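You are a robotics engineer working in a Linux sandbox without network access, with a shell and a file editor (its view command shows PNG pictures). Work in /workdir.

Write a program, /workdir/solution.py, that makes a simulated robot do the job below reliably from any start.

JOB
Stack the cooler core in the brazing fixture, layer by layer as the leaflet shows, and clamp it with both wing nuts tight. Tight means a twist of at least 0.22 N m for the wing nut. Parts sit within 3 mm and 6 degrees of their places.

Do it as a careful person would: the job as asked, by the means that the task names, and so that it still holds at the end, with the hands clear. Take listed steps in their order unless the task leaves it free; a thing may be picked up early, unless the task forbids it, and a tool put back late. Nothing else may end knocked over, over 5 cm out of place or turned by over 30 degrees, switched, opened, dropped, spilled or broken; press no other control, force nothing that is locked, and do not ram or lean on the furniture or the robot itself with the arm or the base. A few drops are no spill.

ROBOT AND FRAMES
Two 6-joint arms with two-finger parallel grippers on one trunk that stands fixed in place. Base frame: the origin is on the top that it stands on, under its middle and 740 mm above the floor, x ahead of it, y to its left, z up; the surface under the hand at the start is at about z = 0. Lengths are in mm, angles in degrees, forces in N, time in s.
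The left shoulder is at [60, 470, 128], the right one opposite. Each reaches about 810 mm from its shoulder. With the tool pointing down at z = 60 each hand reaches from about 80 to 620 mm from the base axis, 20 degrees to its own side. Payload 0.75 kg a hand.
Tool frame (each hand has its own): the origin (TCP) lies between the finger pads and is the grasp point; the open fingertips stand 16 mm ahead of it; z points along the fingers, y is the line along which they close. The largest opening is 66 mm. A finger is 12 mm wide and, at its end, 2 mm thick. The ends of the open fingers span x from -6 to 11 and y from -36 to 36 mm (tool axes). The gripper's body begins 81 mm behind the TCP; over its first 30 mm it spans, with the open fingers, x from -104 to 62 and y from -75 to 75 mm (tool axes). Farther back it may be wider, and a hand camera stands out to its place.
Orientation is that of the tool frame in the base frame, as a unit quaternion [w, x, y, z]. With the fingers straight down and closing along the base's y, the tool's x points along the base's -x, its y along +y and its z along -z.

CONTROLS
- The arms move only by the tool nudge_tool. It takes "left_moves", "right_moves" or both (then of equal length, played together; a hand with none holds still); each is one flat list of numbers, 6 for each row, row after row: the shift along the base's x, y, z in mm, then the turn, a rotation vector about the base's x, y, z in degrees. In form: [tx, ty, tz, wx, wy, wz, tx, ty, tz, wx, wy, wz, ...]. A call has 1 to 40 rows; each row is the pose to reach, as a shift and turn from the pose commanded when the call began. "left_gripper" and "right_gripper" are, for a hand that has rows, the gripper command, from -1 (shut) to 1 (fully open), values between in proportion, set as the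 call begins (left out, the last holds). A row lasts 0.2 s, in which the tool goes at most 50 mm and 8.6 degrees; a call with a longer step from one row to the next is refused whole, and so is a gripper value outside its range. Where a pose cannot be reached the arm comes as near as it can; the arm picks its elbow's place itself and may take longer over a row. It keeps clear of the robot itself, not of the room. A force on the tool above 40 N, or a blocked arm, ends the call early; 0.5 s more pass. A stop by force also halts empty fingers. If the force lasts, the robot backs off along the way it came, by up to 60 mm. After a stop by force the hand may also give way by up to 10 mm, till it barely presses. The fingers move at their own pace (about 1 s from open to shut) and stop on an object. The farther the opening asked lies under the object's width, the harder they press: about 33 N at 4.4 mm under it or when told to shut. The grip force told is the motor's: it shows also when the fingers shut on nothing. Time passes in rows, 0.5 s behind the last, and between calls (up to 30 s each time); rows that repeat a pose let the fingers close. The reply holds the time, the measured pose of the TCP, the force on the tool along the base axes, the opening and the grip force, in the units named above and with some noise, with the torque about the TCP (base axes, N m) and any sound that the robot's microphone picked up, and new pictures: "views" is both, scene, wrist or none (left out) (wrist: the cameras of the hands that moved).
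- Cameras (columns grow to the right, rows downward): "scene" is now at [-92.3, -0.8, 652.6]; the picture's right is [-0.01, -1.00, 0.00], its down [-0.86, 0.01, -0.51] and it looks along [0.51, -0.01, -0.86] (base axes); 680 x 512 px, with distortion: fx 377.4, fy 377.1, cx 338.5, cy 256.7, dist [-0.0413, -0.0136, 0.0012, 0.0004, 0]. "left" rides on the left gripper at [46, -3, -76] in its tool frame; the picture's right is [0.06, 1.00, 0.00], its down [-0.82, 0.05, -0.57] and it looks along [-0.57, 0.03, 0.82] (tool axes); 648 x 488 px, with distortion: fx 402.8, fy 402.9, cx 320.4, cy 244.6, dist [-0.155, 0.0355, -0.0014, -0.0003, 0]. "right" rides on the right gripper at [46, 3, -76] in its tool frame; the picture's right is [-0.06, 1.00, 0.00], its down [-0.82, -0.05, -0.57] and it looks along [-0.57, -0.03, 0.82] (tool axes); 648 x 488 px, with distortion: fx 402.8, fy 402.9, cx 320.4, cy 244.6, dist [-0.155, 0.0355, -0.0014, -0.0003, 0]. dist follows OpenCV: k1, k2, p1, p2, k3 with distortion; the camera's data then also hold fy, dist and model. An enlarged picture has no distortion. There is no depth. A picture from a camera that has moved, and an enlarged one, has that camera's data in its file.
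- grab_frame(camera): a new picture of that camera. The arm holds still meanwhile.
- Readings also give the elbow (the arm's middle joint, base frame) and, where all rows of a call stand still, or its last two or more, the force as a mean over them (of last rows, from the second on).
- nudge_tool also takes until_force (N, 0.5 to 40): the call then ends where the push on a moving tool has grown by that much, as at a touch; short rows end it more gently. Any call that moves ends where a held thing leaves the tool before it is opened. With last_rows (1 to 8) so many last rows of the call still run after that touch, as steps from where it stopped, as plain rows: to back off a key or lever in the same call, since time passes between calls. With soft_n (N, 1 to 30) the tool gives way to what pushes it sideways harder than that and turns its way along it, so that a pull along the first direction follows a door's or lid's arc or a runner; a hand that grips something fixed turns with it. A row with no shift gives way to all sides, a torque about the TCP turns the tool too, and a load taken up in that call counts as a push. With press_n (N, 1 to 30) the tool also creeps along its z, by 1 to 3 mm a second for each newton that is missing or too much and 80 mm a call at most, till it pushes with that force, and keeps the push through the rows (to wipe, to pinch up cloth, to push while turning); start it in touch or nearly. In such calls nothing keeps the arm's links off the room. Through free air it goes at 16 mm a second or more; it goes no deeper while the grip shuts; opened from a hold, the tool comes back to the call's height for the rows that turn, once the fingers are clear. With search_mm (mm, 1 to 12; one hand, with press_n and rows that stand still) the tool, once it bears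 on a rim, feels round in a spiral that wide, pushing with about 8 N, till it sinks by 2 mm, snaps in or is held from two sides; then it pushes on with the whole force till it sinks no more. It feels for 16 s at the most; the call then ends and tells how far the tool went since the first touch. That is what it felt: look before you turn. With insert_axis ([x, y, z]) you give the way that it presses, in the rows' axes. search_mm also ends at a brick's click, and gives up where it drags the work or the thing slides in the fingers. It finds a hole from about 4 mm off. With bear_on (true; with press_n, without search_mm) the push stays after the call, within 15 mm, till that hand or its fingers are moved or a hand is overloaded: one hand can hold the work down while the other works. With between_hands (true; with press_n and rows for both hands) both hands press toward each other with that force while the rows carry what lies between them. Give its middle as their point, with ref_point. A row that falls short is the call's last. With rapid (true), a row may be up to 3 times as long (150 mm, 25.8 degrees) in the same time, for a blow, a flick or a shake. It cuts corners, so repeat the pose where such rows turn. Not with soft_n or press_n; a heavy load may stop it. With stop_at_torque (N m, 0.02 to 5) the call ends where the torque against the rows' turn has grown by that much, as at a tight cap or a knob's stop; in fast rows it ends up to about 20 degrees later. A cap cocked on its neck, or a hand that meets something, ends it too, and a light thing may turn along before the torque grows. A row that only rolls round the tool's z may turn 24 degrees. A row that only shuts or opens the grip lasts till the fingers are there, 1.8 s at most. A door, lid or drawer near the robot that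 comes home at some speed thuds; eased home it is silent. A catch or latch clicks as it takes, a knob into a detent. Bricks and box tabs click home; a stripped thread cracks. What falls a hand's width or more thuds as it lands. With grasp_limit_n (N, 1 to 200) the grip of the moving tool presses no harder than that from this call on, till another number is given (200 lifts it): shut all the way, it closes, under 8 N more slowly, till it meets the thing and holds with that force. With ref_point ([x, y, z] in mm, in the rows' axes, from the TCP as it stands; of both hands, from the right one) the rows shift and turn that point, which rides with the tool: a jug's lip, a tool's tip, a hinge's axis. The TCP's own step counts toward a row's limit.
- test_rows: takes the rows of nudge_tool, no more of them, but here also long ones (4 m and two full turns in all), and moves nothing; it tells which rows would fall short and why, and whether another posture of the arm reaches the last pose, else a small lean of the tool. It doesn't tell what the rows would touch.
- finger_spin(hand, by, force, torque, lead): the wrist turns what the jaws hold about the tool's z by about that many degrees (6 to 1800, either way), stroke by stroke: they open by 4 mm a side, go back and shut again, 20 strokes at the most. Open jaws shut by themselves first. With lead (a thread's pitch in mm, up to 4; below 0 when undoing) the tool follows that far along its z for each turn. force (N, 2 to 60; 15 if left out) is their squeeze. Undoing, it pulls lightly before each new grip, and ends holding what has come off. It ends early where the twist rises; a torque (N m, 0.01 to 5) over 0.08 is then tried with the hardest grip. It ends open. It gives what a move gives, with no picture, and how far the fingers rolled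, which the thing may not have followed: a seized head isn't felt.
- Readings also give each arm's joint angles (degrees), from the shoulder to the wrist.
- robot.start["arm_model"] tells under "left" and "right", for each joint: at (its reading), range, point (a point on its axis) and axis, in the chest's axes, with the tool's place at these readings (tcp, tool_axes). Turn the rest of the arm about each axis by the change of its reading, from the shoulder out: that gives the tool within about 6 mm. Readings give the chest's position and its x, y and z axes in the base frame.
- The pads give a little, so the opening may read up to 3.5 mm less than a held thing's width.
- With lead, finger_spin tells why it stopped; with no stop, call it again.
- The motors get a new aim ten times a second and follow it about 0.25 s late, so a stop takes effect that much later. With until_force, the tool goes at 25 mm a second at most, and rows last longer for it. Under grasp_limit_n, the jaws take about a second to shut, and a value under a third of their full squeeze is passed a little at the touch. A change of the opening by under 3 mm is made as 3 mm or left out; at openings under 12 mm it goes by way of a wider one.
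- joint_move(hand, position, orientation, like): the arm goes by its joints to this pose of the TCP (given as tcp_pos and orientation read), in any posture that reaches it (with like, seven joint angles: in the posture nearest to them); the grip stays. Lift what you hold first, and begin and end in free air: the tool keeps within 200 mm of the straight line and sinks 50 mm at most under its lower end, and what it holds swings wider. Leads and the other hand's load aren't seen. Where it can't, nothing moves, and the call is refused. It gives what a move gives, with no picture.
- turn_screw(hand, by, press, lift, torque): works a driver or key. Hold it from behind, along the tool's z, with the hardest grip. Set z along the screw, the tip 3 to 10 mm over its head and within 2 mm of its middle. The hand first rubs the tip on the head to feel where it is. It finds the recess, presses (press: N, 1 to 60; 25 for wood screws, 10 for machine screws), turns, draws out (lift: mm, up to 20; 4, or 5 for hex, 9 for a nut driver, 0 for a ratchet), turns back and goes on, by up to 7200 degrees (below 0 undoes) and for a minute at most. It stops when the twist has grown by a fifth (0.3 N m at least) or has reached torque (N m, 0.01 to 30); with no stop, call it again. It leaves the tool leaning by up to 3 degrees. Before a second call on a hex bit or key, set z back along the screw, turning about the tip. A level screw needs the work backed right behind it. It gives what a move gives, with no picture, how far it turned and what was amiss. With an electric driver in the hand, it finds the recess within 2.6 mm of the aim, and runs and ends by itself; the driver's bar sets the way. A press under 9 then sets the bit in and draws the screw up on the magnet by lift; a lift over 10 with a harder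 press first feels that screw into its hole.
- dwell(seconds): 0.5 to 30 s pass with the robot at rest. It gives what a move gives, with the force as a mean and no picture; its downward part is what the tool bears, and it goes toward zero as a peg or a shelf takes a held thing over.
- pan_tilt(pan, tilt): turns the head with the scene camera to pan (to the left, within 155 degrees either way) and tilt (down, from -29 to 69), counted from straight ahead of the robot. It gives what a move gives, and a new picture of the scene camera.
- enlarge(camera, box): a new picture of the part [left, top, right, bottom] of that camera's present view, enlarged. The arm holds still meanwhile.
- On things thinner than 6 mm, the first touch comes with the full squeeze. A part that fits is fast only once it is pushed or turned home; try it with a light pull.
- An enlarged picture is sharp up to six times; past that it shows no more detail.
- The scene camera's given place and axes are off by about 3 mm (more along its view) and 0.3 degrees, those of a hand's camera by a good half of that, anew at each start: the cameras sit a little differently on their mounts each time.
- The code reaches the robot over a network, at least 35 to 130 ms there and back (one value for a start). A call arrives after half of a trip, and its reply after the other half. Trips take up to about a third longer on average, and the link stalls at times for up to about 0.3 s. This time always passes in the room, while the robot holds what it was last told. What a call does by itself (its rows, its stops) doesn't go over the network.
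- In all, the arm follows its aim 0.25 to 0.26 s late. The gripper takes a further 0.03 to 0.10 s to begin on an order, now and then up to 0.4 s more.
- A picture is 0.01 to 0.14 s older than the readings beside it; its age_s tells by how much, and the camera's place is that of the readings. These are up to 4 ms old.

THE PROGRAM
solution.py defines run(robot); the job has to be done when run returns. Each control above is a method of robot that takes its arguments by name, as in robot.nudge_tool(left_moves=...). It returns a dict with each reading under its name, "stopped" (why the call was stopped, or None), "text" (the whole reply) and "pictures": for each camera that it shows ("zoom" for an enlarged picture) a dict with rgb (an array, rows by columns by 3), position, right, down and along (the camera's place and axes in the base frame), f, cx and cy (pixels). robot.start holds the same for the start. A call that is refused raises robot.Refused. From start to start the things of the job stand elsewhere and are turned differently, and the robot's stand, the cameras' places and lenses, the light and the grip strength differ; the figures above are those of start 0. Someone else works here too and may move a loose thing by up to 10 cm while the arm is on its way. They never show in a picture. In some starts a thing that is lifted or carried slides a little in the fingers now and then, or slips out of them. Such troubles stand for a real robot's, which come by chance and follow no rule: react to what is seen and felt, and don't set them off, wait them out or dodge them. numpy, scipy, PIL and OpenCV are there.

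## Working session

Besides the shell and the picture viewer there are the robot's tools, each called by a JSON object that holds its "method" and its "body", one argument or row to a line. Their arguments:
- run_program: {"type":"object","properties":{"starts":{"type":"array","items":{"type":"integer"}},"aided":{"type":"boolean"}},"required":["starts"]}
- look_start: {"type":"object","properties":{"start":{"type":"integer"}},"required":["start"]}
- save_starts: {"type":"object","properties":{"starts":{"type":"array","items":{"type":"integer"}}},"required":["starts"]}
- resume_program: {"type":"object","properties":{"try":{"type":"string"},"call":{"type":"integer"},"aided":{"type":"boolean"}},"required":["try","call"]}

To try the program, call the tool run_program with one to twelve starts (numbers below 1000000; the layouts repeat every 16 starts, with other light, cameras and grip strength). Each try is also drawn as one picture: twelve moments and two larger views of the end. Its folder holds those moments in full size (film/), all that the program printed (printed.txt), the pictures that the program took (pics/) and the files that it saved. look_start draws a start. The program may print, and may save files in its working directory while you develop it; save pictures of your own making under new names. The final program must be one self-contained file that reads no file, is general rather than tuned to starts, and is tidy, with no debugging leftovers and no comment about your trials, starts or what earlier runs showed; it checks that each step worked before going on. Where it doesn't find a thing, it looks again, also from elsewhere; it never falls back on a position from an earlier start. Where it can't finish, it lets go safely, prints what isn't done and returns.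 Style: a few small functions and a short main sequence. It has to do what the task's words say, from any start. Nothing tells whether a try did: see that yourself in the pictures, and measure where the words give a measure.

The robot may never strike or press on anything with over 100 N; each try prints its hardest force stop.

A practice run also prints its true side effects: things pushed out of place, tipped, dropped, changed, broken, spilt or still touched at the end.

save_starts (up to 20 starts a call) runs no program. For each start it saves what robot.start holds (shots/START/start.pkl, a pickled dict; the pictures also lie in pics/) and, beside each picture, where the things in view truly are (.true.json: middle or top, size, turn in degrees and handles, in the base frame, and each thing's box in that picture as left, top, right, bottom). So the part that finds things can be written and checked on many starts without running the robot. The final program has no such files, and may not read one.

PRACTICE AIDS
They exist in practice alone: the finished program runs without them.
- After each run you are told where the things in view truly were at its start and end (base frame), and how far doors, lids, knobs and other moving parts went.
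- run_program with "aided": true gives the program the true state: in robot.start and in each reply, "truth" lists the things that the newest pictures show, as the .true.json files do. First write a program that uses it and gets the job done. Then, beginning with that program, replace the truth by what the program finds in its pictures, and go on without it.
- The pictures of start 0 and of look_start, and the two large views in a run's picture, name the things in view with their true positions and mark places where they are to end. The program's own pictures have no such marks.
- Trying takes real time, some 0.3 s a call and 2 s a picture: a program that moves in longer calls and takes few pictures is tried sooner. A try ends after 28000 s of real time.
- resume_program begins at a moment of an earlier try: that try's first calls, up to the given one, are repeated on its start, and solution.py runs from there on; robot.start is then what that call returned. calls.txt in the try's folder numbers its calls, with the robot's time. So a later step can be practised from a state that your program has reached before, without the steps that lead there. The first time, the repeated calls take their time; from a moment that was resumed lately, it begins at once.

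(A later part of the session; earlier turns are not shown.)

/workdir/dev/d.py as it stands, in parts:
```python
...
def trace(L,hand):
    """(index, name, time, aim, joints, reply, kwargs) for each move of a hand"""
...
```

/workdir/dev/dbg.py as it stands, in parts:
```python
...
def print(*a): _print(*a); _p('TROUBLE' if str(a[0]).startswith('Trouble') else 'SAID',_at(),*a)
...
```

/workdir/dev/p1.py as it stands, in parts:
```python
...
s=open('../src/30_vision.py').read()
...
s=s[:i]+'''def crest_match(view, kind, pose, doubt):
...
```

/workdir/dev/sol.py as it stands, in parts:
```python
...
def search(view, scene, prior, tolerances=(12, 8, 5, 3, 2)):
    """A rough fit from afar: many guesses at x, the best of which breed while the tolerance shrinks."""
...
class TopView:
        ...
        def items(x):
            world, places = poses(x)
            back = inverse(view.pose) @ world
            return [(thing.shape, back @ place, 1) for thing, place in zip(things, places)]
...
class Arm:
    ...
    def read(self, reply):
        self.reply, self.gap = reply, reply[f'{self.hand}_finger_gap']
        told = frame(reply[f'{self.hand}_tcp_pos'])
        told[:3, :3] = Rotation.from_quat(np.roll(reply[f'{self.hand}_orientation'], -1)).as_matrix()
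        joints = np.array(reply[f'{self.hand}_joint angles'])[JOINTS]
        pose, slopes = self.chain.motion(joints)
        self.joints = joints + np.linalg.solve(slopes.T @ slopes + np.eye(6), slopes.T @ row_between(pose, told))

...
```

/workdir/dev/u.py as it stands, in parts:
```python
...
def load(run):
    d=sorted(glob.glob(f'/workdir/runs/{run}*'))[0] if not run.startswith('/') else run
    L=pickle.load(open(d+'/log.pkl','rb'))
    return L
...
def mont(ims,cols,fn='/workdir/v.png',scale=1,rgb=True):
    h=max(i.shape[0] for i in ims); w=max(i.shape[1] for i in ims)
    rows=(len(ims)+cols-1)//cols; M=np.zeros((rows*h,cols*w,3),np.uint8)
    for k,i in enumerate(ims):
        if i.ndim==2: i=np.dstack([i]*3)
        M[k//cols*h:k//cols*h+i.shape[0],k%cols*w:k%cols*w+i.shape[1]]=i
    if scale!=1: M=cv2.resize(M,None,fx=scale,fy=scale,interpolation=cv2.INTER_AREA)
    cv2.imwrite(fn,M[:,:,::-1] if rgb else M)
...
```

{"method": "run_program", "body": {
  "starts": [303,305,276,281],
  "aided": true
}}

```text
start 303: the program ran to its end; ended at 489 s after 241 calls; force stops 0; side effects: none; picture: runs/063_start303/film.png
truly, at the start (base frame, mm): thick side plate middle [519.0, -190.0, 15.0], turned -94.0 degrees; short bar middle [361.0, -51.0, 5.0], turned 115.0 degrees; short bar middle [281.0, -290.0, 5.0], turned 108.0 degrees; wide fin middle [315.0, 344.0, 5.0], turned -82.0 degrees; thin parting sheet middle [434.0, -184.0, 13.0], turned -94.0 degrees; long bar middle [571.0, 311.0, 5.0], turned -79.0 degrees; long bar middle [505.0, 340.0, 5.0], turned 83.0 degrees; narrow fin middle [415.0, 262.0, 5.0], turned -88.0 degrees; thin parting sheet middle [349.0, -179.0, 13.0], turned -94.0 degrees; short bar middle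 [502.0, -13.0, 5.0], turned -110.0 degrees; short bar middle [429.0, -60.0, 5.0], turned 58.0 degrees; wide fin middle [128.0, 288.0, 5.0], turned 70.0 degrees; thick side plate middle [264.0, -173.0, 15.0], turned -94.0 degrees; graphite block middle [423.0, 62.0, 5.0], turned -91.0 degrees; pressure bar middle [587.0, 100.0, 5.0], turned -96.0 degrees; wing nut middle [479.0, -307.0, 10.0], turned 94.0 degrees
truly, at the end (base frame, mm): thick side plate middle [519.0, -190.0, 15.0], turned -94.0 degrees; short bar middle [361.0, -51.0, 5.0], turned 115.0 degrees; short bar middle [281.0, -290.0, 5.0], turned 108.0 degrees; wide fin middle [315.0, 344.0, 5.0], turned -82.0 degrees; thin parting sheet middle [434.0, -184.0, 13.0], turned -94.0 degrees; long bar middle [571.0, 311.0, 5.0], turned -79.0 degrees; long bar middle [505.0, 340.0, 5.0], turned 83.0 degrees; narrow fin middle [415.0, 262.0, 5.0], turned -88.0 degrees; thin parting sheet middle [349.0, -179.0, 13.0], turned -94.0 degrees; short bar middle [502.0, -13.0, 5.0], turned -110.0 degrees; short bar middle [429.0, -60.0, 5.0], turned 58.0 degrees; wide fin middle [128.0, 288.0, 5.0], turned 70.0 degrees; thick side plate middle [264.0, -173.0, 15.0], turned -94.0 degrees; graphite block middle [423.0, 62.0, 5.0], turned -91.0 degrees; pressure bar middle [487.0, 141.0, 5.0], turned 84.0 degrees; wing nut middle [479.0, -307.0, 10.0], turned 94.0 degrees
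calls 242 real 482 s

start 305: the program ran to its end; ended at 515 s after 247 calls; force stops 0; side effects: none; picture: runs/063_start305/film.png
truly, at the start (base frame, mm): thick side plate middle [452.0, -215.0, 15.0], turned -90.0 degrees; short bar middle [378.0, -417.0, 5.0], turned 61.0 degrees; short bar middle [297.0, -396.0, 5.0], turned -128.0 degrees; wide fin middle [288.0, 302.0, 5.0], turned -83.0 degrees; thin parting sheet middle [367.0, -215.0, 13.0], turned -90.0 degrees; long bar middle [519.0, 333.0, 5.0], turned -152.0 degrees; long bar middle [438.0, 163.0, 5.0], turned -90.0 degrees; narrow fin middle [378.0, 288.0, 5.0], turned -94.0 degrees; thin parting sheet middle [282.0, -215.0, 13.0], turned -90.0 degrees; short bar middle [477.0, -94.0, 5.0], turned 65.0 degrees; short bar middle [400.0, -62.0, 5.0], turned 101.0 degrees; wide fin middle [145.0, 271.0, 5.0], turned -171.0 degrees; thick side plate middle [197.0, -215.0, 15.0], turned -90.0 degrees; graphite block middle [359.0, 52.0, 5.0], turned -80.0 degrees; pressure bar middle [505.0, 88.0, 5.0], turned 110.0 degrees; wing nut middle [431.0, -340.0, 10.0], turned 50.0 degrees
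truly, at the end (base frame, mm): thick side plate middle [452.0, -215.0, 15.0], turned -90.0 degrees; short bar middle [378.0, -417.0, 5.0], turned 61.0 degrees; short bar middle [297.0, -396.0, 5.0], turned -128.0 degrees; wide fin middle [288.0, 302.0, 5.0], turned -83.0 degrees; thin parting sheet middle [367.0, -215.0, 13.0], turned -90.0 degrees; long bar middle [519.0, 333.0, 5.0], turned -152.0 degrees; long bar middle [438.0, 163.0, 5.0], turned -90.0 degrees; narrow fin middle [378.0, 288.0, 5.0], turned -94.0 degrees; thin parting sheet middle [282.0, -215.0, 13.0], turned -90.0 degrees; short bar middle [477.0, -94.0, 5.0], turned 65.0 degrees; short bar middle [400.0, -62.0, 5.0], turned 101.0 degrees; wide fin middle [145.0, 271.0, 5.0], turned -171.0 degrees; thick side plate middle [197.0, -215.0, 15.0], turned -90.0 degrees; graphite block middle [359.0, 52.0, 5.0], turned -80.0 degrees; pressure bar middle [504.0, 87.0, 5.0], turned 110.0 degrees; wing nut middle [431.0, -340.0, 10.0], turned 50.0 degrees
calls 248 real 495 s

start 276: the program ran to its end; ended at 486 s after 244 calls; force stops 0; side effects: none; picture: runs/063_start276/film.png
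truly, at the start (base frame, mm): thick side plate middle [395.0, -172.0, 15.0], turned -94.0 degrees; short bar middle [371.0, -355.0, 5.0], turned -47.0 degrees; short bar middle [320.0, -293.0, 5.0], turned -81.0 degrees; wide fin middle [224.0, 379.0, 5.0], turned -101.0 degrees; thin parting sheet middle [311.0, -165.0, 13.0], turned -94.0 degrees; long bar middle [607.0, 332.0, 5.0], turned -151.0 degrees; long bar middle [410.0, 204.0, 5.0], turned -2.0 degrees; narrow fin middle [406.0, 346.0, 5.0], turned 91.0 degrees; thin parting sheet middle [226.0, -159.0, 13.0], turned -94.0 degrees; short bar middle [477.0, 335.0, 5.0], turned 47.0 degrees; short bar middle [119.0, -6.0, 5.0], turned -58.0 degrees; wide fin middle [152.0, 233.0, 5.0], turned -177.0 degrees; thick side plate middle [141.0, -152.0, 15.0], turned -94.0 degrees; graphite block middle [390.0, 79.0, 5.0], turned -111.0 degrees; pressure bar middle [490.0, 39.0, 5.0], turned -87.0 degrees; wing nut middle [460.0, -324.0, 10.0], turned -68.0 degrees
truly, at the end (base frame, mm): thick side plate middle [395.0, -172.0, 15.0], turned -94.0 degrees; short bar middle [371.0, -355.0, 5.0], turned -47.0 degrees; short bar middle [320.0, -293.0, 5.0], turned -81.0 degrees; wide fin middle [224.0, 379.0, 5.0], turned -101.0 degrees; thin parting sheet middle [311.0, -165.0, 13.0], turned -94.0 degrees; long bar middle [607.0, 332.0, 5.0], turned -151.0 degrees; long bar middle [410.0, 204.0, 5.0], turned -2.0 degrees; narrow fin middle [406.0, 346.0, 5.0], turned 91.0 degrees; thin parting sheet middle [226.0, -159.0, 13.0], turned -94.0 degrees; short bar middle [477.0, 335.0, 5.0], turned 47.0 degrees; short bar middle [119.0, -6.0, 5.0], turned -58.0 degrees; wide fin middle [152.0, 233.0, 5.0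], turned -177.0 degrees; thick side plate middle [141.0, -152.0, 15.0], turned -94.0 degrees; graphite block middle [390.0, 79.0, 5.0], turned -111.0 degrees; pressure bar middle [471.0, 86.0, 5.0], turned -87.0 degrees; wing nut middle [460.0, -324.0, 10.0], turned -68.0 degrees
calls 245 real 492 s

start 281: the program ran to its end; ended at 138 s after 57 calls; force stops 0; side effects: none; picture: runs/063_start281/film.png
truly, at the start (base frame, mm): thick side plate middle [502.0, -165.0, 15.0], turned -90.0 degrees; short bar middle [370.0, -323.0, 5.0], turned -151.0 degrees; short bar middle [112.0, -254.0, 5.0], turned 74.0 degrees; wide fin middle [294.0, 353.0, 5.0], turned -100.0 degrees; thin parting sheet middle [417.0, -165.0, 13.0], turned -90.0 degrees; long bar middle [531.0, 308.0, 5.0], turned 85.0 degrees; long bar middle [411.0, 198.0, 5.0], turned 179.0 degrees; narrow fin middle [407.0, 337.0, 5.0], turned -80.0 degrees; thin parting sheet middle [332.0, -165.0, 13.0], turned -90.0 degrees; short bar middle [396.0, -53.0, 5.0], turned 151.0 degrees; short bar middle [141.0, 202.0, 5.0], turned -82.0 degrees; wide fin middle [66.0, 301.0, 5.0], turned -68.0 degrees; thick side plate middle [247.0, -165.0, 15.0], turned -90.0 degrees; graphite block middle [406.0, 91.0, 5.0], turned -98.0 degrees; pressure bar middle [540.0, 60.0, 5.0], turned 72.0 degrees; wing nut middle [305.0, -392.0, 10.0], turned -2.0 degrees
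truly, at the end (base frame, mm): thick side plate middle [502.0, -165.0, 15.0], turned -90.0 degrees; short bar middle [370.0, -323.0, 5.0], turned -151.0 degrees; short bar middle [112.0, -254.0, 5.0], turned 74.0 degrees; wide fin middle [294.0, 353.0, 5.0], turned -100.0 degrees; thin parting sheet middle [417.0, -165.0, 13.0], turned -90.0 degrees; long bar middle [531.0, 308.0, 5.0], turned 85.0 degrees; long bar middle [411.0, 198.0, 5.0], turned 179.0 degrees; narrow fin middle [407.0, 337.0, 5.0], turned -80.0 degrees; thin parting sheet middle [332.0, -165.0, 13.0], turned -90.0 degrees; short bar middle [396.0, -53.0, 5.0], turned 151.0 degrees; short bar middle [141.0, 202.0, 5.0], turned -82.0 degrees; wide fin middle [66.0, 301.0, 5.0], turned -68.0 degrees; thick side plate middle [247.0, -165.0, 15.0], turned -90.0 degrees; graphite block middle [406.0, 91.0, 5.0], turned -98.0 degrees; pressure bar middle [554.0, 111.0, 5.0], turned 72.0 degrees; wing nut middle [305.0, -392.0, 10.0], turned -2.0 degrees
^^^^^^^^^^^^^^^^^^^^
  File "solution.py", line 1616, in fetch
    drag_clear(bench, bench.loose(kind)[0])
    ~~~~~~~~~~^^^^^^^^^^^^^^^^^^^^^^^^^^^^^
  File "solution.py", line 2041, in g
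    r=fn(*a,**k)
  File "solution.py", line 1594, in drag_clear
    touch = look_at(bench, best.arm, thing, best.hold).pose @ best.hold.pose
            ~~~~~~~^^^^^^^^^^^^^^^^^^^^^^^^^^^^^^^^^^^
  File "solution.py", line 2041, in g
    r=fn(*a,**k)
  File "solution.py", line 1443, in look_at
    raise Trouble(f'the {thing.kind} is not where it was')
<run_path>.Trouble: the pressure bar is not where it was

calls 58 real 148 s
```

```bash
cd /workdir/runs; for s in 303 305 276; do grep -h TRIAL 063_start$s/trace.txt; echo; done; head -40 063_start281/trace.txt | tail -14 | cut -c1-160
```

```text
TRIAL off [0.6 1.5] no hang -0.2
TRIAL off [0.4 2.1] no hang 0.5
TRIAL off [-1.9  1. ] B [ 3.7 -0.5]
TRIAL off [-0.6  1.6] no hang -0.3
TRIAL off [ 2.3 -0.3] C [3.7 3.6 0.6]
TRIAL off [-2.8 -0.8] no hang 1.8
TRIAL off [-1.4  0.7] D [3.4 0.1]
TRIAL off [-1.9  2.2] E [3.5 1.4]
TRIAL off [-1.7  2.4] no hang 0.5
TRIAL off [-1.7 -0.9] no hang 1.6
TRIAL off [-0.4 -1.5] B [3.5 3.5 3.5 0.7]
TRIAL off [-1.5 -1.2] no hang 0.8
TRIAL off [0.1 1.5] C [ 3.5  3.6 -0.9]
TRIAL off [1.8 1. ] D [ 3.7  3.5 -0.4]
TRIAL off [0.5 2.6] no hang -0.9
TRIAL off [-1.5 -0.8] no hang 1.3
TRIAL off [ 0.  -2.6] E [3.6 1.7]
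TRIAL off [0.8 1.3] B [3.6 3.6 1.4]
TRIAL off [-2.1  0.9] C [ 2.2 -1.1]
TRIAL off [ 2.  -1.5] no hang -0.8
TRIAL off [ 2.9 -0.8] no hang 1.0
TRIAL off [1.3 1.1] D [3.4 3.5 3.5 3.7 3.4 1.9]
TRIAL off [ 1.  -1.2] no hang -0.3
TRIAL off [-1.6  0.5] E [3.6 1.2]

TRIAL off [-2.9 -0.1] B [3.4 1.5]
TRIAL off [ 1.5 -0.3] C [3.2 3.3 0.7]
TRIAL off [1.7 0.4] no hang 1.7
TRIAL off [ 2.1 -0.9] D [1.8 0.7 1.9 1.8 1.  1.2 1.9 0.9 3. ]
TRIAL off [-1.1 -1.6] E [4.9 4.  3.1]
TRIAL off [-1.8  1.4] B [2.6 2.  0.4]
TRIAL off [1.8 0.7] no hang 1.1
TRIAL off [-2.9  0.6] C [ 1.9  1.4 -0.2]
TRIAL off [1.1 2.8] no hang 0.5
TRIAL off [2.  1.8] no hang 1.2
TRIAL off [1.5 0.2] no hang 0.4
TRIAL off [-0.5  1.5] D [2.  1.7 1.5 1.3 1.  2.9 1.4 1.8 2.3]
TRIAL off [ 2.8 -0.8] E [2.1 3.3 2.3 3.7 4.1 3.3 3.6 3.4 2.8]
TRIAL off [2.2 0. ] no hang 0.7
TRIAL off [-0.4  2.5] B [1.9 1.9 1.3 1.1 1.5 0.4]
TRIAL off [-2.3  0.2] no hang 1.5
TRIAL off [2.4 0.9] no hang 0.1
TRIAL off [-0.3 -1.6] C [1.9 0.2]
TRIAL off [-0.8 -2.4] D [3.  2.7 2.4 1.9 1.4]
TRIAL off [ 2.6 -1.5] no hang 0.2
TRIAL off [-0.1 -2. ] E [2.6 2.2 2.  1.6 2.3 2.8 2.9 3.4 3.1]

TRIAL off [-2.2 -1.7] B [3.2 0.7]
TRIAL off [-1.9 -0.1] C [ 3.2 -1. ]
TRIAL off [1.9 1.4] D [3.2 3.2 3.2 3.2 3.2 3.3 3.1 3.2 3.2]
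TRIAL off [0.3 2.1] E [3.1 3.1 3.9 3.9 3.5 4.7 3.9 3.4 3.9]
TRIAL off [1.3 2. ] B [3.2 3.4 3.4 2.6 0.9]
TRIAL off [-2.2 -0.6] C [ 3.3 -1.4]
TRIAL off [ 1.1 -1.7] D [3.4 0.5]
TRIAL off [ 2.3 -0.9] E [3.4 3.4 2.4 2.9 3.3 3.7 3.5 3.4 3.7]
TRIAL off [ 1.2 -2.5] no hang 1.6
TRIAL off [ 1.  -2.1] B [ 1.8 -0.3]
TRIAL off [-1.1  1.4] C [3.4 1.2]
TRIAL off [-2.6 -0.5] D [3.7 1.6]
TRIAL off [-1.  2.] E [3.9 3.8 4.1 4.1 3.7 4.6 4.  3.7 3.8]

  fit 26 @47 take_bearings q 0.88/106 s 0.81 x [-0.1 -0.4 -0.2  0.1  0.   0. ]
 drag pressure bar [546.5  62.7   0. ] @52 t118
  fit 27 @55 take_bearings q 0.99/455 s 0.98 x [-0.8 -0.1  0.1  0.1 -0.1 -0. ]
  lower z42 [-1.4 -1.7  0.8 -0.   0.2 -0.2] @56
  fit 28 @57 look_at/hand pressure bar q 0.60/139 s 0.00 x [-0.1  3.4 -0.4 -0.   0.  -0.1]
Traceback (most recent call last):
  File "solution.py", line 2093, in run
    try: fn(_Rec(robot))
         ~~^^^^^^^^^^^^^
  File "solution.py", line 2109, in _exp
    arm,entry=fetch(bench,'pressure bar',planned,STUD_TOP+1-level)
              ~~~~~^^^^^^^^^^^^^^^^^^^^^^^^^^^^^^^^^^^^^^^^^^^^^^^
  File "solution.py", line 1616, in fetch
    drag_clear(bench, bench.loose(kind)[0])
```

```bash
cd /workdir/dev; cat > e70.py <<'EOF'
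import re,glob,numpy as np,collections
np.set_printoptions(precision=1,suppress=True,linewidth=200)
def v(s): return np.array([float(x) for x in re.findall(r'-?\d+\.\d*',s[s.index('['):s.index(']')])])
D=collections.defaultdict(list)
for d in sorted(sum((glob.glob('/workdir/runs/%s_start*'%p) for p in ('048','052','057','058','062')),[])):
    T=open(d+'/trace.txt').read().split('\n')
    for i,l in enumerate(T):
        m=re.search(r'stack_part/head ([a-z ]+?) (q|True|False)',l)
        if m and (T[i+1].startswith('==') or T[i+1].startswith('  nut')): D[m[1]].append(v(l))
for k,a in D.items():
    a=np.array(a); print(k,len(a)); 
    for q in (0,2,50,98,100): print('   ',q,np.percentile(a,q,axis=0))
EOF
python3 e70.py; grep -n "TROUBLE" ../runs/062_start3{05,08,10}/trace.txt | cut -c1-150
```

```text
thick plate 117
    0 [-0.9 -0.3 -2.2 -2.4 -0.5 -0.2]
    2 [-0.8 -0.2 -1.8 -2.2 -0.4 -0.2]
    50 [ 0.2  0.2 -0.6 -0.7  0.   0. ]
    98 [ 1.3  0.5  1.1 -0.2  0.6  0.2]
    100 [2.3 0.5 1.2 0.  0.6 0.2]
short bar 236
    0 [-2.9 -1.8 -0.3 -0.3 -0.7 -0.7]
    2 [-2.3 -1.3 -0.2 -0.2 -0.5 -0.5]
    50 [-0.3  0.1  0.   0.  -0.2  0. ]
    98 [0.9 1.6 0.2 0.2 0.4 0.4]
    100 [1.3 3.2 0.5 0.3 0.5 1.2]
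wide fin 117
    0 [-1.5 -0.8  0.   0.   0.  -1. ]
    2 [-0.8 -0.8  0.   0.   0.  -0.5]
    50 [0.  0.4 0.  0.  0.  0. ]
    98 [0.4 1.1 0.  0.  0.  0.5]
    100 [0.8 1.1 0.  0.  0.  0.5]
thin sheet 119
    0 [-1.  -0.5 -0.8 -1.8 -0.4 -0.1]
    2 [-0.9 -0.4 -0.7 -1.6 -0.4 -0.1]
    50 [ 0.  -0.1  0.1  0.   0.1  0. ]
    98 [0.6 0.4 1.8 1.8 0.6 0.1]
    100 [0.9 0.4 1.9 4.3 0.7 0.2]
long bar 120
    0 [-2.2 -1.2 -0.3 -1.2 -0.2 -0.8]
    2 [-1.4 -1.2 -0.2 -0.8 -0.1 -0.5]
    50 [-0.1 -0.2 -0.  -0.1  0.   0. ]
    98 [1.4 1.3 0.3 0.4 0.2 0.3]
    100 [1.8 1.6 0.3 0.8 0.2 0.4]
narrow fin 60
    0 [-1.  -1.9  0.   0.   0.  -0.5]
    2 [-1.  -1.3  0.   0.   0.  -0.5]
    50 [0.  0.3 0.  0.  0.  0. ]
    98 [0.6 1.9 0.  0.  0.  0.5]
    100 [0.7 1.9 0.  0.  0.  1. ]
graphite block 57
    0 [-0.9 -0.3 -1.8 -1.7 -0.5 -0.2]
    2 [-0.6 -0.3 -1.8 -1.7 -0.4 -0.1]
    50 [ 0.1  0.1 -1.1 -0.2  0.1  0. ]
    98 [ 1.3  0.4  0.6 -0.   0.6  0.1]
    100 [1.5 0.5 0.9 0.2 0.7 0.1]
pressure bar 56
    0 [-1.1 -0.3 -2.6 -2.3 -0.2 -0.1]
    2 [-1.1 -0.3 -2.5 -2.1 -0.2 -0.1]
    50 [-0.2 -0.1 -1.5 -1.1  0.1  0. ]
    98 [1.  0.3 0.2 0.7 0.4 0.1]
    100 [1.  0.4 2.2 1.4 0.5 0.1]
../runs/062_start305/trace.txt:371:TROUBLE @698 t1351 Trouble: the wing nut does not show between the fingers.
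../runs/062_start305/trace.txt:396:TROUBLE @762 t1462 Trouble: the wing nut does not sit on its stud.
../runs/062_start308/trace.txt:183:TROUBLE @382 t713 Trouble: the long bar is not where it was.
../runs/062_start308/trace.txt:219:TROUBLE @481 t927 Trouble: the long bar does not come to rest over its place.
../runs/062_start308/trace.txt:238:TROUBLE @524 t1007 Trouble: the long bar slipped out of the left hand.
../runs/062_start308/trace.txt:259:TROUBLE @572 t1116 Trouble: the long bar slipped out of the left hand.
../runs/062_start308/trace.txt:463:TROUBLE @996 t1924 Trouble: the wing nut does not show between the fingers.
../runs/062_start310/trace.txt:260:TROUBLE @1241 t1049 Trouble: the short bar is caught on something.
```

```bash
cd /workdir/runs; sed -n '355,400p' 062_start305/trace.txt | cut -c1-150; echo; sed -n '238,275p' 062_start310/trace.txt | cut -c1-150; echo; sed -n '450,470p' 062_start308/trace.txt | cut -c1-150
```

```text
  nut False z 77.8
== nut @674 t1302
 take right wing nut [ 430.6 -341.2    0. ] yaw 141 hold [0. 0. 4.] lean 0 cost 0.0  to [208.7 -65.3  93.2] @674 t1302
  fit 139 @677 take_bearings q 0.88/386 s 0.85 x [ 0.2 -0.2 -0.3 -0.   0.  -0. ]
  lower z34 [-1.6  0.1 -1.3  0.1  0.1  0.1] @678
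  fit 140 @679 look_at/hand wing nut q 0.94/110 s 0.91 x [ 0.1 -0.   0.3  0.   0.  -0.4]
  top 20.3
  lower z4 [-1.1 -0.1 -0.9  0.1  0.1 -0.1] @681
  trim z4 [ 1.2 -0.5 -0.  -0.  -0.3 -0. ] @684
 took gap 38.9 force 9.8 @685 t1326
  fit 141 @691 check_grip/hand wing nut q 0.94/104 s 0.90 x [ 0.2  0.4  0.4  0.9  0.8 -0.1]
  trim z102 [ 0.1  0.2  0.5  0.3  0.3 -0.1] @695
  fit 142 @696 check_grip/hand wing nut q 0.95/102 s 0.89 x [ 0.   0.  -0.   0.2  0.1  0.1]
  fit 143 @696 check_aim/hand fixture q 0.91/47 s 0.86 x [ 0.1 -0.3  0.1  0.   0.   0. ]
  trim z102 [0.4 0.  0.8 0.7 0.4 0. ] @696
  fit 144 @698 check_grip/hand wing nut q 0.41/97 s 0.31 x [ 3.5  0.6  0.3  2.4  0.  -0.8]
TROUBLE @698 t1351 Trouble: the wing nut does not show between the fingers.
  lower z34 [-0.6  1.6 -1.1  0.1  0.1  0.1] @704
  lower z4 [ 0.6 -1.2 -0.1 -0.3  0.2  0.1] @705
survey @721 t1389 missing []
  nut False z 77.8
== nut @724 t1389
 take right wing nut [ 430.8 -342.1    0. ] yaw -39 hold [0. 0. 4.] lean 0 cost 0.0  to [208.7 -65.3  93.2] @724 t1389
  fit 145 @726 take_bearings q 0.53/73 s 0.47 x [ 0.1 -0.1 -0.   0.   0.   0. ]
  lower z34 [ 2.3 -0.   1.2  0.1 -0.3 -0.3] @727
  fit 146 @728 look_at/hand wing nut q 0.97/104 s 0.92 x [ 1.2 -4.5  0.2 -0.  -0.  -0.3]
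  lower z34 [ 1.2 -0.1  0.5  0.  -0.3  0. ] @729
  fit 147 @730 look_at/hand wing nut q 0.99/109 s 0.98 x [-0.2 -0.1  0.2  0.  -0.   0. ]
  top 20.4
  lower z4 [-0.   0.   0.6  0.  -0.1  0.1] @732
  trim z5 [-0.   0.  -0.   0.  -0.1  0.1] @732
 took gap 39.0 force 9.5 @733 t1408
  fit 148 @740 check_grip/hand wing nut q 0.94/102 s 0.91 x [-0.   0.2  0.2  0.1 -0.8 -0.2]
  trim z103 [-0.  -0.4  0.  -0.3 -0.   0.1] @744
  fit 149 @745 check_grip/hand wing nut q 0.96/103 s 0.93 x [-0.   0.   0.1 -0.1 -0.2  0. ]
  fit 150 @745 check_aim/hand fixture q 0.94/69 s 0.90 x [-0.2  0.4  0.  -0.   0.   0. ]
  trim z103 [ 0.  -0.4  0.2 -0.3  0.1  0.1] @745
  fit 151 @747 check_grip/hand wing nut q 0.49/97 s 0.46 x [ 2.5  0.4  0.6  1.5  0.9 -0.4]
  lower z86 [ 0.9  1.5 -1.7 -0.  -0.   0. ] @749
  trim z86 [ 0.8  1.  -0.  -0.1  0.1 -0. ] @750
  nut False z 77.8
TROUBLE @762 t1462 Trouble: the wing nut does not sit on its stud.
  hunt wing nut [ 234.1 -102.    10. ] ypr [69.6  0.   0. ] @764 t1462
  hunt wing nut [ 245.4 -114.6    7.5] ypr [-102.   -54.6  177.9] @771 t1484
  fit 152 @771 track_down q 0.91/211 s 0.93 x [-0.6  0.5  0.2  1.   0.2 -0.9]
  tracked wing nut [ 245.1 -114.4    7. ] ypr [-100.4  -54.8  177.6] @771 t1484

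  fit 99 @1203 take_bearings q 0.88/41 s 0.77 x [ 0.  -0.1  0.   0.  -0.  -0. ]
  lower z32 [-2.2  0.3 -3.2  0.3 -0.   0. ] @1204
  fin 100 @1205 look_at/hand wide fin True [-1.1 -0.   0.   0.   0.   0. ]
  top 10.0
  lower z2 [ 1.3 -0.4  0.   0.1 -0.  -0.1] @1207
  trim z2 [ 0.3 -0.7  0.1  0.   0.3 -0.1] @1208
 took gap 53.4 force 11.0 @1209 t991
  trim z100 [-0.4 -0.1  0.   0.   0.1  0. ] @1214
  fin 101 @1215 check_aim/head wide fin True [-0.  -0.8 -0.   0.   0.   0. ]
  trim z100 [-0.4 -0.1  0.   0.   0.1  0. ] @1215
  lower z44 [ 0.2 -0.4 -0.3 -0.   0.   0.1] @1216
  lower z43 [0.  2.8 0.1 0.2 0.  0.1] @1217
  fin 102 @1227 stack_part/head wide fin True [-0.   0.4  0.   0.   0.   0. ]
== short bar @1227 t1024
 take left short bar [528.7  31.5   0. ] yaw 81 hold [3.  0.  3.7] lean 25 cost 7.7  to [264.9 141.9  43.8] @1229 t1024
  fit 103 @1232 take_bearings q 1.00/233 s 1.00 x [-0.5  0.2 -0.5 -0.  -0.1  0.1]
  lower z34 [-1.7  1.  -8.3  0.4  0.6  0.1] @1233
  fit 104 @1234 look_at/hand short bar q 1.00/58 s 0.99 x [-0.2  1.3 -0.3  0.  -0.   0. ]
  top 9.7
  lower z3 [ 0.6  0.4  1.5  0.2 -0.1 -0.1] @1237
  trim z5 [ 0.6  0.4 -0.   0.2 -0.1 -0.1] @1237
 took gap 53.1 force 23.0 @1238 t1044
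TROUBLE @1241 t1049 Trouble: the short bar is caught on something.
  hunt short bar [531.8  29.7   5. ] ypr [-101.4    0.     0. ] @1249 t1063
  hunt short bar [530.7  30.1   5.8] ypr [-99.   -0.1  -0.9] @1256 t1084
  fit 105 @1256 track_down q 0.85/134 s 0.83 x [ 0.  -0.1 -0.5  0.  -0.   0.2]
  tracked short bar [530.6  30.1   5.3] ypr [-98.8  -0.1  -0.9] @1256 t1084
survey @1267 t1108 missing []
== short bar @1267 t1108
 take left short bar [530.5  30.1   0.3] yaw 81 hold [0.  0.  3.3] lean 20 cost 9.7  to [160.   0.   0.] @1269 t1108
  fit 106 @1273 take_bearings q 0.89/416 s 0.84 x [ 0.1 -0.1 -0.1  0.   0.   0.1]
  lower z34 [-2.2 -1.5  3.5 -0.2 -0.1 -0.2] @1274
  fit 107 @1275 look_at/hand short bar q 1.00/53 s 0.99 x [-0.2  0.9 -0.1 -0.   0.  -0.2]
  top 10.2
  lower z3 [-1.1 -0.5 -0.2  0.2  0.1  0.1] @1277
  trim z3 [ 0.1  0.7  0.4  0.5 -0.2  0.1] @1278
 took gap 9.0 force 23.7 @1279 t1134
  lower z34 [-1.2  0.1  1.3  0.2 -0.  -0.1] @1285

  lower z34 [-2.3  0.1  1.  -0.1  0.  -0.2] @976
  fit 161 @977 look_at/hand wing nut q 0.87/105 s 0.84 x [ 0.   0.3 -0.1  0.  -0.  -2.4]
  top 19.9
  lower z4 [-1.6  0.6 -0.5 -0.1  0.3  0. ] @979
  trim z4 [ 0.5  0.3 -0.2 -0.2 -0.2  0.2] @980
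 took gap 37.9 force 9.8 @981 t1899
  fit 162 @986 check_grip/hand wing nut q 0.89/104 s 0.80 x [ 0.1  1.1  1.3  3.5  0.3 -0.5]
  trim z101 [-0.3 -0.3  0.9 -0.2  0.4  0. ] @989
  fit 163 @990 check_grip/hand wing nut q 0.90/103 s 0.86 x [-0.1  0.1  0.3  0.6  0.1 -0. ]
  fit 164 @990 check_aim/hand fixture q 0.88/41 s 0.88 x [-1.  -0.3 -0.1  0.  -0.  -0. ]
  fit 165 @990 check_aim/hand fixture q 0.90/41 s 0.90 x [-1.  -0.3 -0.1  0.  -0.  -0. ]
  trim z101 [-0.9 -0.9  0.3  0.4  0.5  0.1] @994
  fit 166 @996 check_grip/hand wing nut q 0.44/99 s 0.40 x [ 2.6  0.9  0.5  1.4 -0.5 -0.6]
TROUBLE @996 t1924 Trouble: the wing nut does not show between the fingers.
  lower z32 [-2.9  2.7 -1.5 -0.1  0.2  0.2] @1001
  lower z2 [-1.9  1.  -0.1 -0.1  0.4  0. ] @1002
survey @1018 t1955 missing []
  nut False z 77.9
== nut @1021 t1955
 take right wing nut [ 553.  -277.2    0. ] yaw 177 hold [0. 0. 4.] lean 0 cost 0.0  to [260.6 -12.3  93.3] @1021 t1955
  fit 167 @1025 take_bearings q 0.81/126 s 0.79 x [ 0.3  0.2  0.1 -0.   0.   0. ]
```

```bash
cd /workdir/dev; python3 - <<'EOF'
from u import *
ims=[cv2.imread('/workdir/runs/062_start%d/fit%03d.jpg'%a) for a in ((305,142),(305,144),(305,149),(305,151),(308,163),(308,166))]
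ims=[cv2.resize(i[60:330,170:490],None,fx=1.5,fy=1.5) for i in ims]
mont([ims[k] for k in (0,2,4,1,3,5)],3,rgb=False,scale=1)
EOF
grep -h -B1 -A0 "check_grip/hand wing nut" ../runs/062_start3*/trace.txt | grep -A1 "trim z10" | grep check_grip | awk '{print $8,$10,$12,$13,$14,$15,$16,$17,$18}' | sort | head -30
```

```text
0.41/97 0.31 [ 3.5 0.6 0.3 2.4 0. -0.8]
0.44/99 0.40 [ 2.6 0.9 0.5 1.4 -0.5 -0.6]
0.49/105 0.43 [ 0.9 -0.5 0.3 -0.5 1.3 0.
0.49/97 0.46 [ 2.5 0.4 0.6 1.5 0.9 -0.4]
0.53/104 0.46 [ 0. -0.4 -0.4 -0. 4. -0.1]
0.74/98 0.73 [ 1.6 0.5 2.8 1.5 3. -0.3]
0.82/101 0.76 [-1.5 0.2 0.3 1.3 8. -0.3] 
0.83/101 0.81 [-0.1 0. 0.2 0.3 0.3 0.2] 
0.83/103 0.81 [ 0.5 0.9 1.4 2. -0.4 -0.2]
0.90/103 0.86 [-0.1 0.1 0.3 0.6 0.1 -0. ]
0.91/100 0.90 [-0. 0. 0.1 0. 0. -0.1] 
0.91/101 0.87 [-0. 0. 0.1 0. -0.2 0. ]
0.92/103 0.87 [-1. -0.2 0.3 0.4 0.2 -0.2] 
0.92/108 0.89 [ 0.7 -1. 0.7 -1.4 -1.5 0.9]
0.93/100 0.88 [ 0. 0. 0. 0.4 -0.2 -0.1]
0.93/100 0.89 [-0.1 -0.3 0.4 -0.1 -0.5 0. ]
0.93/101 0.87 [-0.1 0. 0.2 0.4 -0. 0. ]
0.93/101 0.88 [ 0. 0.1 0.1 -0.4 -0.3 -0.
0.93/102 0.90 [ 0. -0. -0.1 -0. 0.2 -0.
0.93/103 0.89 [ 0.1 -0.4 0.1 -0.3 0.2 -0.1]
0.93/103 0.91 [ 0. 0. 0.1 0.1 -0.2 0.2]
0.93/104 0.88 [-0.2 0.4 0. -0.2 0. 0. ]
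0.93/104 0.92 [ 0.1 1.4 1.2 3.7 0.2 -0.4]
0.94/101 0.86 [ 0.4 -0.3 0.2 0.1 0.5 -0.1]
0.94/101 0.88 [-0.1 0. 0.3 0.5 0.1 0.3] 
0.94/101 0.91 [-0. 0. 0.1 0.2 0.1 -0. ]
0.94/102 0.88 [-0.1 -0.1 0.4 -0.2 -0.4 0.1] 
0.94/102 0.92 [-0.7 -0.1 0.2 0.2 -1.2 0.1] 
0.94/104 0.88 [-0. 0.6 0.1 -0.7 -1.8 -0.2] 
0.94/105 0.91 [ 0.1 0.4 0.5 0.5 -0.1 0.2]
```

View /workdir/v.png

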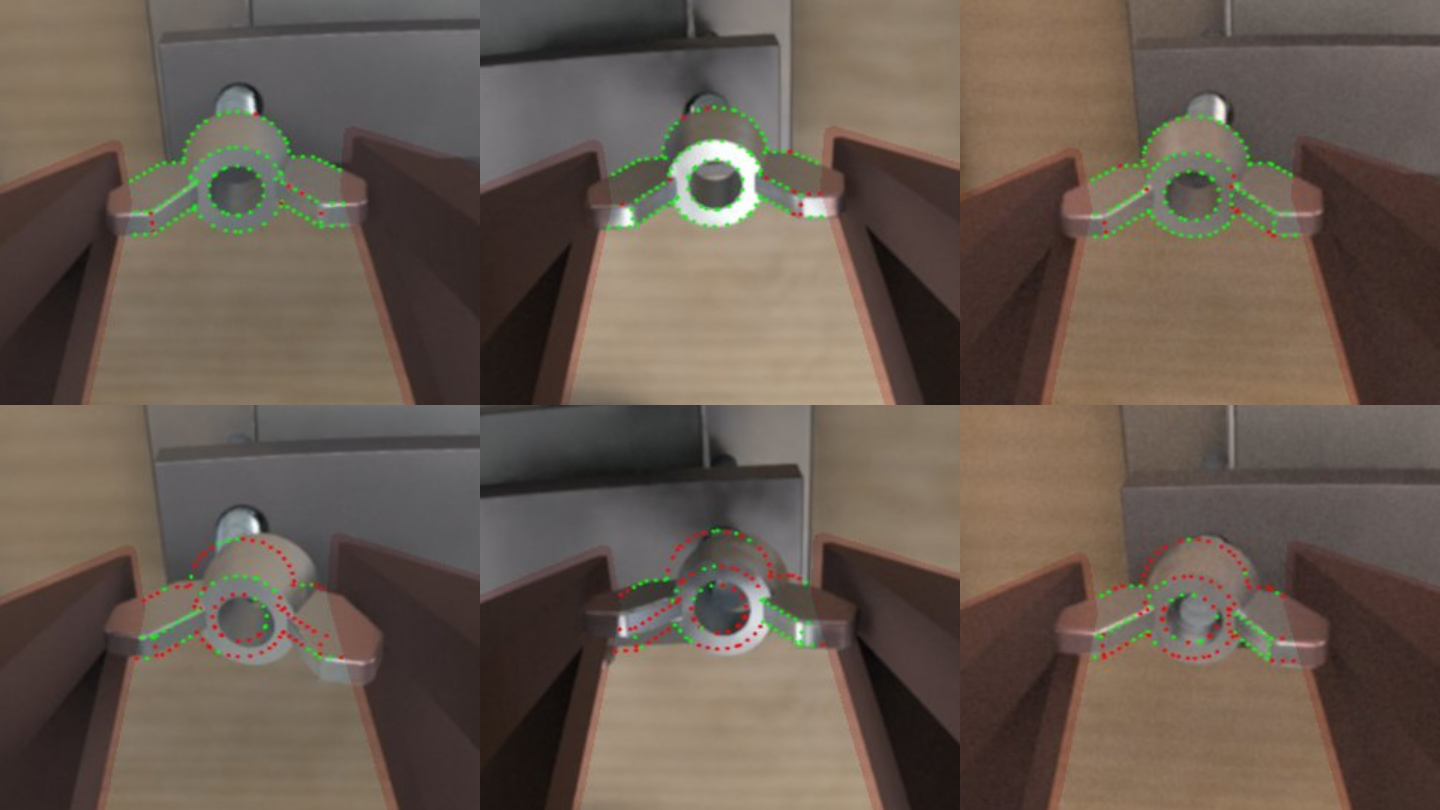

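```bash
cd /workdir/dev; cat > e71.py <<'EOF'
import re,glob,pickle,numpy as np,sys
np.set_printoptions(precision=1,suppress=True,linewidth=200)
def v(s): return np.array([float(x) for x in re.findall(r'-?\d+\.\d*',s[s.index('['):s.index(']')])])
for d in sorted(sum((glob.glob('/workdir/runs/%s_start*'%p) for p in sys.argv[2:]),[])):
    T=open(d+'/trace.txt').read().split('\n'); L=None
    for i,l in enumerate(T):
        if 'check_grip/hand '+sys.argv[1] in l and T[i-1].startswith('  trim') and 'check_aim' in T[i-2] and 'check_aim' not in T[i+1] or ('check_grip/hand '+sys.argv[1] in l and T[i-1].startswith('  trim') and 'check_aim' in T[i-2] and int(re.search(r'@(\d+)',l)[1])-int(re.search(r'@(\d+)',T[i-1])[1])==2):
            L=L or pickle.load(open(d+'/log.pkl','rb'))
            c=int(re.search(r'@(\d+)',l)[1])-1
            h='left' if 'left_moves' in L[c][1] else 'right'
            p=[e[2][h+'_tcp_pos'] for e in L[:c] if h+'_tcp_pos' in e[2]][-1]
            print(d[-3:],h[0],'trim',v(T[i-1])[:3],'moved',np.subtract(L[c][2][h+'_tcp_pos'],p),'sum',(v(T[i-1])[:3]+np.subtract(L[c][2][h+'_tcp_pos'],p))[:2],'q',re.search(r'q (\S+)/',l)[1],v(l),'|',T[i+1][:44])
EOF
python3 e71.py "wing nut" 062; echo;  python3 e71.py "pressure bar" 062
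```

```text
300 r trim [0.2 0.4 0.3] moved [  0.3  -0.2 -11.9] sum [0.5 0.2] q 0.82 [-1.5  0.2  0.3  1.3  8.  -0.3] |   fit 140 @722 check_grip/hand wing nut q 0.
300 r trim [-0.3 -0.1  0.8] moved [  0.5   1.4 -12.8] sum [0.2 1.3] q 0.49 [ 0.9 -0.5  0.3 -0.5  1.3  0. ] |   lower z86 [-1.2  0.1 -0.9 -0.  -0.1  0.1] 
300 l trim [-0.1 -0.2 -0.3] moved [  0.2  -0.3 -11.9] sum [ 0.1 -0.5] q 0.93 [ 0.1 -0.4  0.1 -0.3  0.2 -0.1] |   lower z86 [ 0.5  0.1  1.1  0.1 -0.1  0.1] 
302 r trim [ 0.3 -0.2  0.4] moved [ -0.8  -0.3 -14.4] sum [-0.5 -0.5] q 0.92 [-1.  -0.2  0.3  0.4  0.2 -0.2] |   lower z86 [-1.1 -0.5  1.6  0.1  0.1 -0.1] 
302 l trim [0.1 0.2 0.9] moved [ -0.6   1.  -14.3] sum [-0.5  1.2] q 0.93 [ 0.   0.1  0.1 -0.4 -0.3 -0. ] |   lower z86 [ 0.1 -0.2  0.8 -0.2 -0.3 -0. ] 
303 r trim [0.4 0.3 0.7] moved [ -0.5  -0.8 -15.2] sum [-0.1 -0.5] q 0.94 [-0.   0.6  0.1 -0.7 -1.8 -0.2] |   lower z87 [-0.3  0.2  0.1  0.1  0.1 -0.1] 
303 l trim [0.3 0.1 0.8] moved [ -0.4  -0.3 -12.7] sum [-0.1 -0.2] q 0.83 [ 0.5  0.9  1.4  2.  -0.4 -0.2] |   lower z85 [-0.1  0.7 -0.4 -0.1 -0.  -0.1] 
304 r trim [-0.1 -0.4  0.1] moved [  0.4   0.5 -15.2] sum [0.3 0.1] q 0.95 [-1.2 -0.5  0.2  0.7  1.9  0. ] |   lower z86 [-0.4 -1.1 -1.5 -0.2  0.1 -0.2] 
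304 l trim [ 0.3 -0.2  0.7] moved [  0.4   0.3 -14.8] sum [0.7 0.1] q 0.74 [ 1.6  0.5  2.8  1.5  3.  -0.3] |   fit 151 @818 check_grip/hand wing nut q 0.
304 l trim [-0.3  0.3  0. ] moved [ -0.6   0.3 -13.5] sum [-0.9  0.6] q 0.92 [ 0.   0.   0.1  0.2 -0.1  0.1] |   lower z81 [-0.1  0.4  0.5  0.2 -0.   0.3] 
305 r trim [0.4 0.  0.8] moved [ -0.1   0.1 -11.8] sum [0.3 0.1] q 0.41 [ 3.5  0.6  0.3  2.4  0.  -0.8] | TROUBLE @698 t1351 Trouble: the wing nut doe
305 r trim [ 0.  -0.4  0.2] moved [  1.9   2.5 -11.3] sum [1.9 2.1] q 0.49 [ 2.5  0.4  0.6  1.5  0.9 -0.4] |   lower z86 [ 0.9  1.5 -1.7 -0.  -0.   0. ] 
305 r trim [ 0.2 -0.5  0. ] moved [ -0.6   0.2 -14.2] sum [-0.4 -0.3] q 0.95 [-0.1  0.4  0.1  0.  -0.  -0.1] |   lower z87 [-0.6  0.4  0.1  0.1  0.1 -0.2] 
305 l trim [-0.3 -0.   0.7] moved [  0.7  -0.3 -15.3] sum [ 0.4 -0.3] q 0.96 [ 0.1 -0.1  0.3  0.4  0.6 -0.1] |   lower z84 [-0.  -0.6  1.7 -0.4 -0.4  0.1] 
306 r trim [0.2 0.1 0.1] moved [ -0.3  -0.4 -13.6] sum [-0.1 -0.3] q 0.98 [-0.4  0.   0.1  0.5  0.1  0.1] |   lower z87 [-0.1 -0.1  1.1  0.1  0.  -0.1] 
306 r trim [-0.2 -0.6 -1.5] moved [ 0.3  1.1 -1.9] sum [0.1 0.5] q 0.93 [-0.1 -0.3  0.4 -0.1 -0.5  0. ] |   fit 151 @804 check_grip/hand wing nut q 0.
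306 r trim [-0.2 -0.2 -0.5] moved [  0.1   1.4 -15.2] sum [-0.1  1.2] q 0.97 [ 0.3  1.2  1.6  4.   0.6 -0.8] |   lower z85 [-0.1 -0.1  0.3  0.3 -0.3  0. ] 
307 r trim [0.1 0.2 1.1] moved [ -0.2  -0.2 -13.1] sum [-0.1 -0. ] q 0.95 [ 0.8  0.4  0.1  0.1 -0.  -0.1] |   lower z87 [ 0.6  0.   0.  -0.2  0.1  0.1] 
307 l trim [0.3 0.3 0.7] moved [ -1.    0.4 -14.9] sum [-0.7  0.7] q 0.94 [-0.1 -0.1  0.4 -0.2 -0.4  0.1] |   lower z83 [-0.   0.1  1.1 -0.1 -0.1  0.2] 
308 r trim [-0.9 -0.9  0.3] moved [ -0.2  -0.2 -16.8] sum [-1.1 -1.1] q 0.44 [ 2.6  0.9  0.5  1.4 -0.5 -0.6] | TROUBLE @996 t1924 Trouble: the wing nut doe
308 r trim [ 0.  -0.4  1.1] moved [ -0.9   0.3 -13.3] sum [-0.9 -0.1] q 0.94 [-0.7 -0.1  0.2  0.2 -1.2  0.1] |   lower z86 [-0.3  0.9  0.6  0.3 -0.2  0.2] 
308 l trim [0.4 0.2 0.4] moved [ -0.3  -0.2 -15.4] sum [0.1 0. ] q 0.92 [ 0.7 -1.   0.7 -1.4 -1.5  0.9] |   lower z85 [-0.7 -0.3 -1.  -0.1 -0.1 -0.1] 
309 r trim [-0.2 -0.4  0.1] moved [ -0.1   0.7 -13.2] sum [-0.3  0.3] q 0.97 [ 0.  -0.   0.1  0.1  0.   0.2] |   lower z86 [ 0.1 -0.2  0.6 -0.1 -0.  -0.1] 
309 r trim [-0.2 -0.6 -0. ] moved [  0.1   0.4 -12.1] sum [-0.1 -0.2] q 0.94 [ 0.1  0.4  0.5  0.5 -0.1  0.2] |   lower z84 [ 0.   0.2  2.2  0.1 -0.1 -0.2] 
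310 r trim [ 0.3 -0.3 -0.5] moved [ -0.8   0.  -11.6] sum [-0.5 -0.3] q 0.94 [-0.7  0.3  0.1  0.4 -0.2  0. ] |   lower z84 [ 0.1 -0.1  1.4 -0.1  0.1 -0. ] 
310 l trim [-0.1 -0.3 -0.5] moved [ -0.3   0.4 -12.2] sum [-0.4  0.1] q 0.93 [-0.2  0.4  0.  -0.2  0.   0. ] |   lower z83 [-0.5  0.5  1.4 -0.  -0.1  0. ] 
311 r trim [0.2 0.4 0.8] moved [  1.   -0.3 -13.4] sum [1.2 0.1] q 0.53 [ 0.  -0.4 -0.4 -0.   4.  -0.1] |   lower z88 [ 0.9  0.2  0.6  0.1 -0.2 -0. ] 
311 l trim [-0.1  0.4 -0. ] moved [  1.1  -0.8 -12.2] sum [ 1.  -0.4] q 0.94 [ 0.4 -0.3  0.2  0.1  0.5 -0.1] |   lower z86 [ 0.4 -0.6  1.4 -0.1  0.   0. ] 

300 l trim [ 0.4  0.3 -0.5] moved [ -0.8  -1.2 -11.9] sum [-0.4 -0.9] q 0.99 [ 0.   0.1 -1.4 -0.  -1.1 -0.1] |   lower z74 [-0.5 -0.4  2.2 -0.4  0.  -0.1] 
302 l trim [-0.4 -0.2 -0.1] moved [  0.2  -0.1 -11.2] sum [-0.2 -0.3] q 0.99 [-0.3 -0.3 -1.   0.  -0.5  0.1] |   lower z68 [ 0.7  0.6  1.9 -0.1 -0.3 -0.1] 
303 l trim [-0.3  0.2  0.5] moved [  0.9  -0.5 -12.5] sum [ 0.6 -0.3] q 0.92 [-0.4  0.4  0.  -0.  -0.4  0.1] |   lower z68 [ 0.7 -1.1  3.3 -0.6 -0.3  0. ] 
304 l trim [-0.1  0.   1.2] moved [  0.   -0.6 -13.4] sum [-0.1 -0.6] q 0.98 [-0.7  0.1 -0.4 -0.  -0.3 -0.1] |   lower z67 [ 0.6  0.   2.5 -0.3 -0.2 -0.2] 
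305 l trim [-0.3  0.3  0.1] moved [  0.1  -1.3 -13.2] sum [-0.2 -1. ] q 0.97 [-0.  -0.2  0.2  0.  -0.2  0.1] |   lower z68 [ 0.6 -0.9  4.  -0.5 -0.1  0. ] 
306 r trim [0.3 0.4 0.7] moved [ -1.2  -0.8 -14.2] sum [-0.9 -0.4] q 0.97 [-0.3 -0.  -0.9 -0.  -1.   0. ] |   lower z68 [ 0.3  0.7 -1.2 -0.1 -0.   0. ] 
307 l trim [ 0.1 -0.5 -0.2] moved [ 1.1 -1.  -4. ] sum [ 1.2 -1.5] q 0.99 [-0.3  0.  -0.3 -0.  -0.1  0.1] |   fit 132 @656 check_grip/hand pressure bar 
307 l trim [ 0.7 -2.   1.8] moved [ -1.2   1.9 -15.5] sum [-0.5 -0.1] q 0.99 [-0.4  0.1 -0.3  0.  -0.9  0.1] |   lower z67 [ 0.   0.1 -0.2 -0.1  0.1 -0.1] 
308 l trim [0.6 0.7 0.1] moved [  0.   -0.5 -12.2] sum [0.6 0.2] q 1.00 [-0.4 -0.4 -0.8  0.  -0.5  0. ] |   lower z67 [ 0.9 -0.3  2.4 -0.3 -0.1 -0. ] 
309 r trim [-0.1  0.3  1.2] moved [-0.4  2.5 -5.3] sum [-0.5  2.8] q 0.98 [ 0.2 -0.7 -0.8  0.1 -1.2  0.1] |   fit 127 @720 check_grip/hand pressure bar 
309 r trim [-0.5 -0.5 -0.2] moved [  0.4   1.3 -15.2] sum [-0.1  0.8] q 0.87 [ 0.3 -0.4 -0.6  0.  -0.3 -0. ] |   lower z68 [ 0.7  1.1  2.8  0.3 -0.2 -0. ] 
310 l trim [-0.2  0.3 -0.6] moved [ 0.  -0.2 -8.9] sum [-0.2  0.1] q 0.98 [ 0.4  0.4  0.2 -0.1 -3.5  0.2] |   fit 137 @1460 check_grip/hand pressure bar
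310 l trim [-0.2  0.1  0.4] moved [ -0.5   0.3 -13.3] sum [-0.7  0.4] q 0.94 [-0.3  0.3  0.2 -0.  -0.5  0.1] |   lower z70 [-0.5  0.4  0.5  0.2  0.   0. ] 
311 l trim [ 0.1 -0.5  1.1] moved [ 0.9 -0.3 -5.8] sum [ 1.  -0.8] q 0.99 [ 0.7  0.4  0.2 -0.1  1.3 -0.4] |   fit 128 @644 check_grip/hand pressure bar 
311 l trim [ 0.3 -0.   0.8] moved [  0.7   0.2 -13.7] sum [1.  0.2] q 0.92 [ 0.6  0.3  0.4 -0.  -2.8 -0.2] |   lower z67 [ 0.6 -1.2  0.6 -0.  -0.4  0.3] 
```

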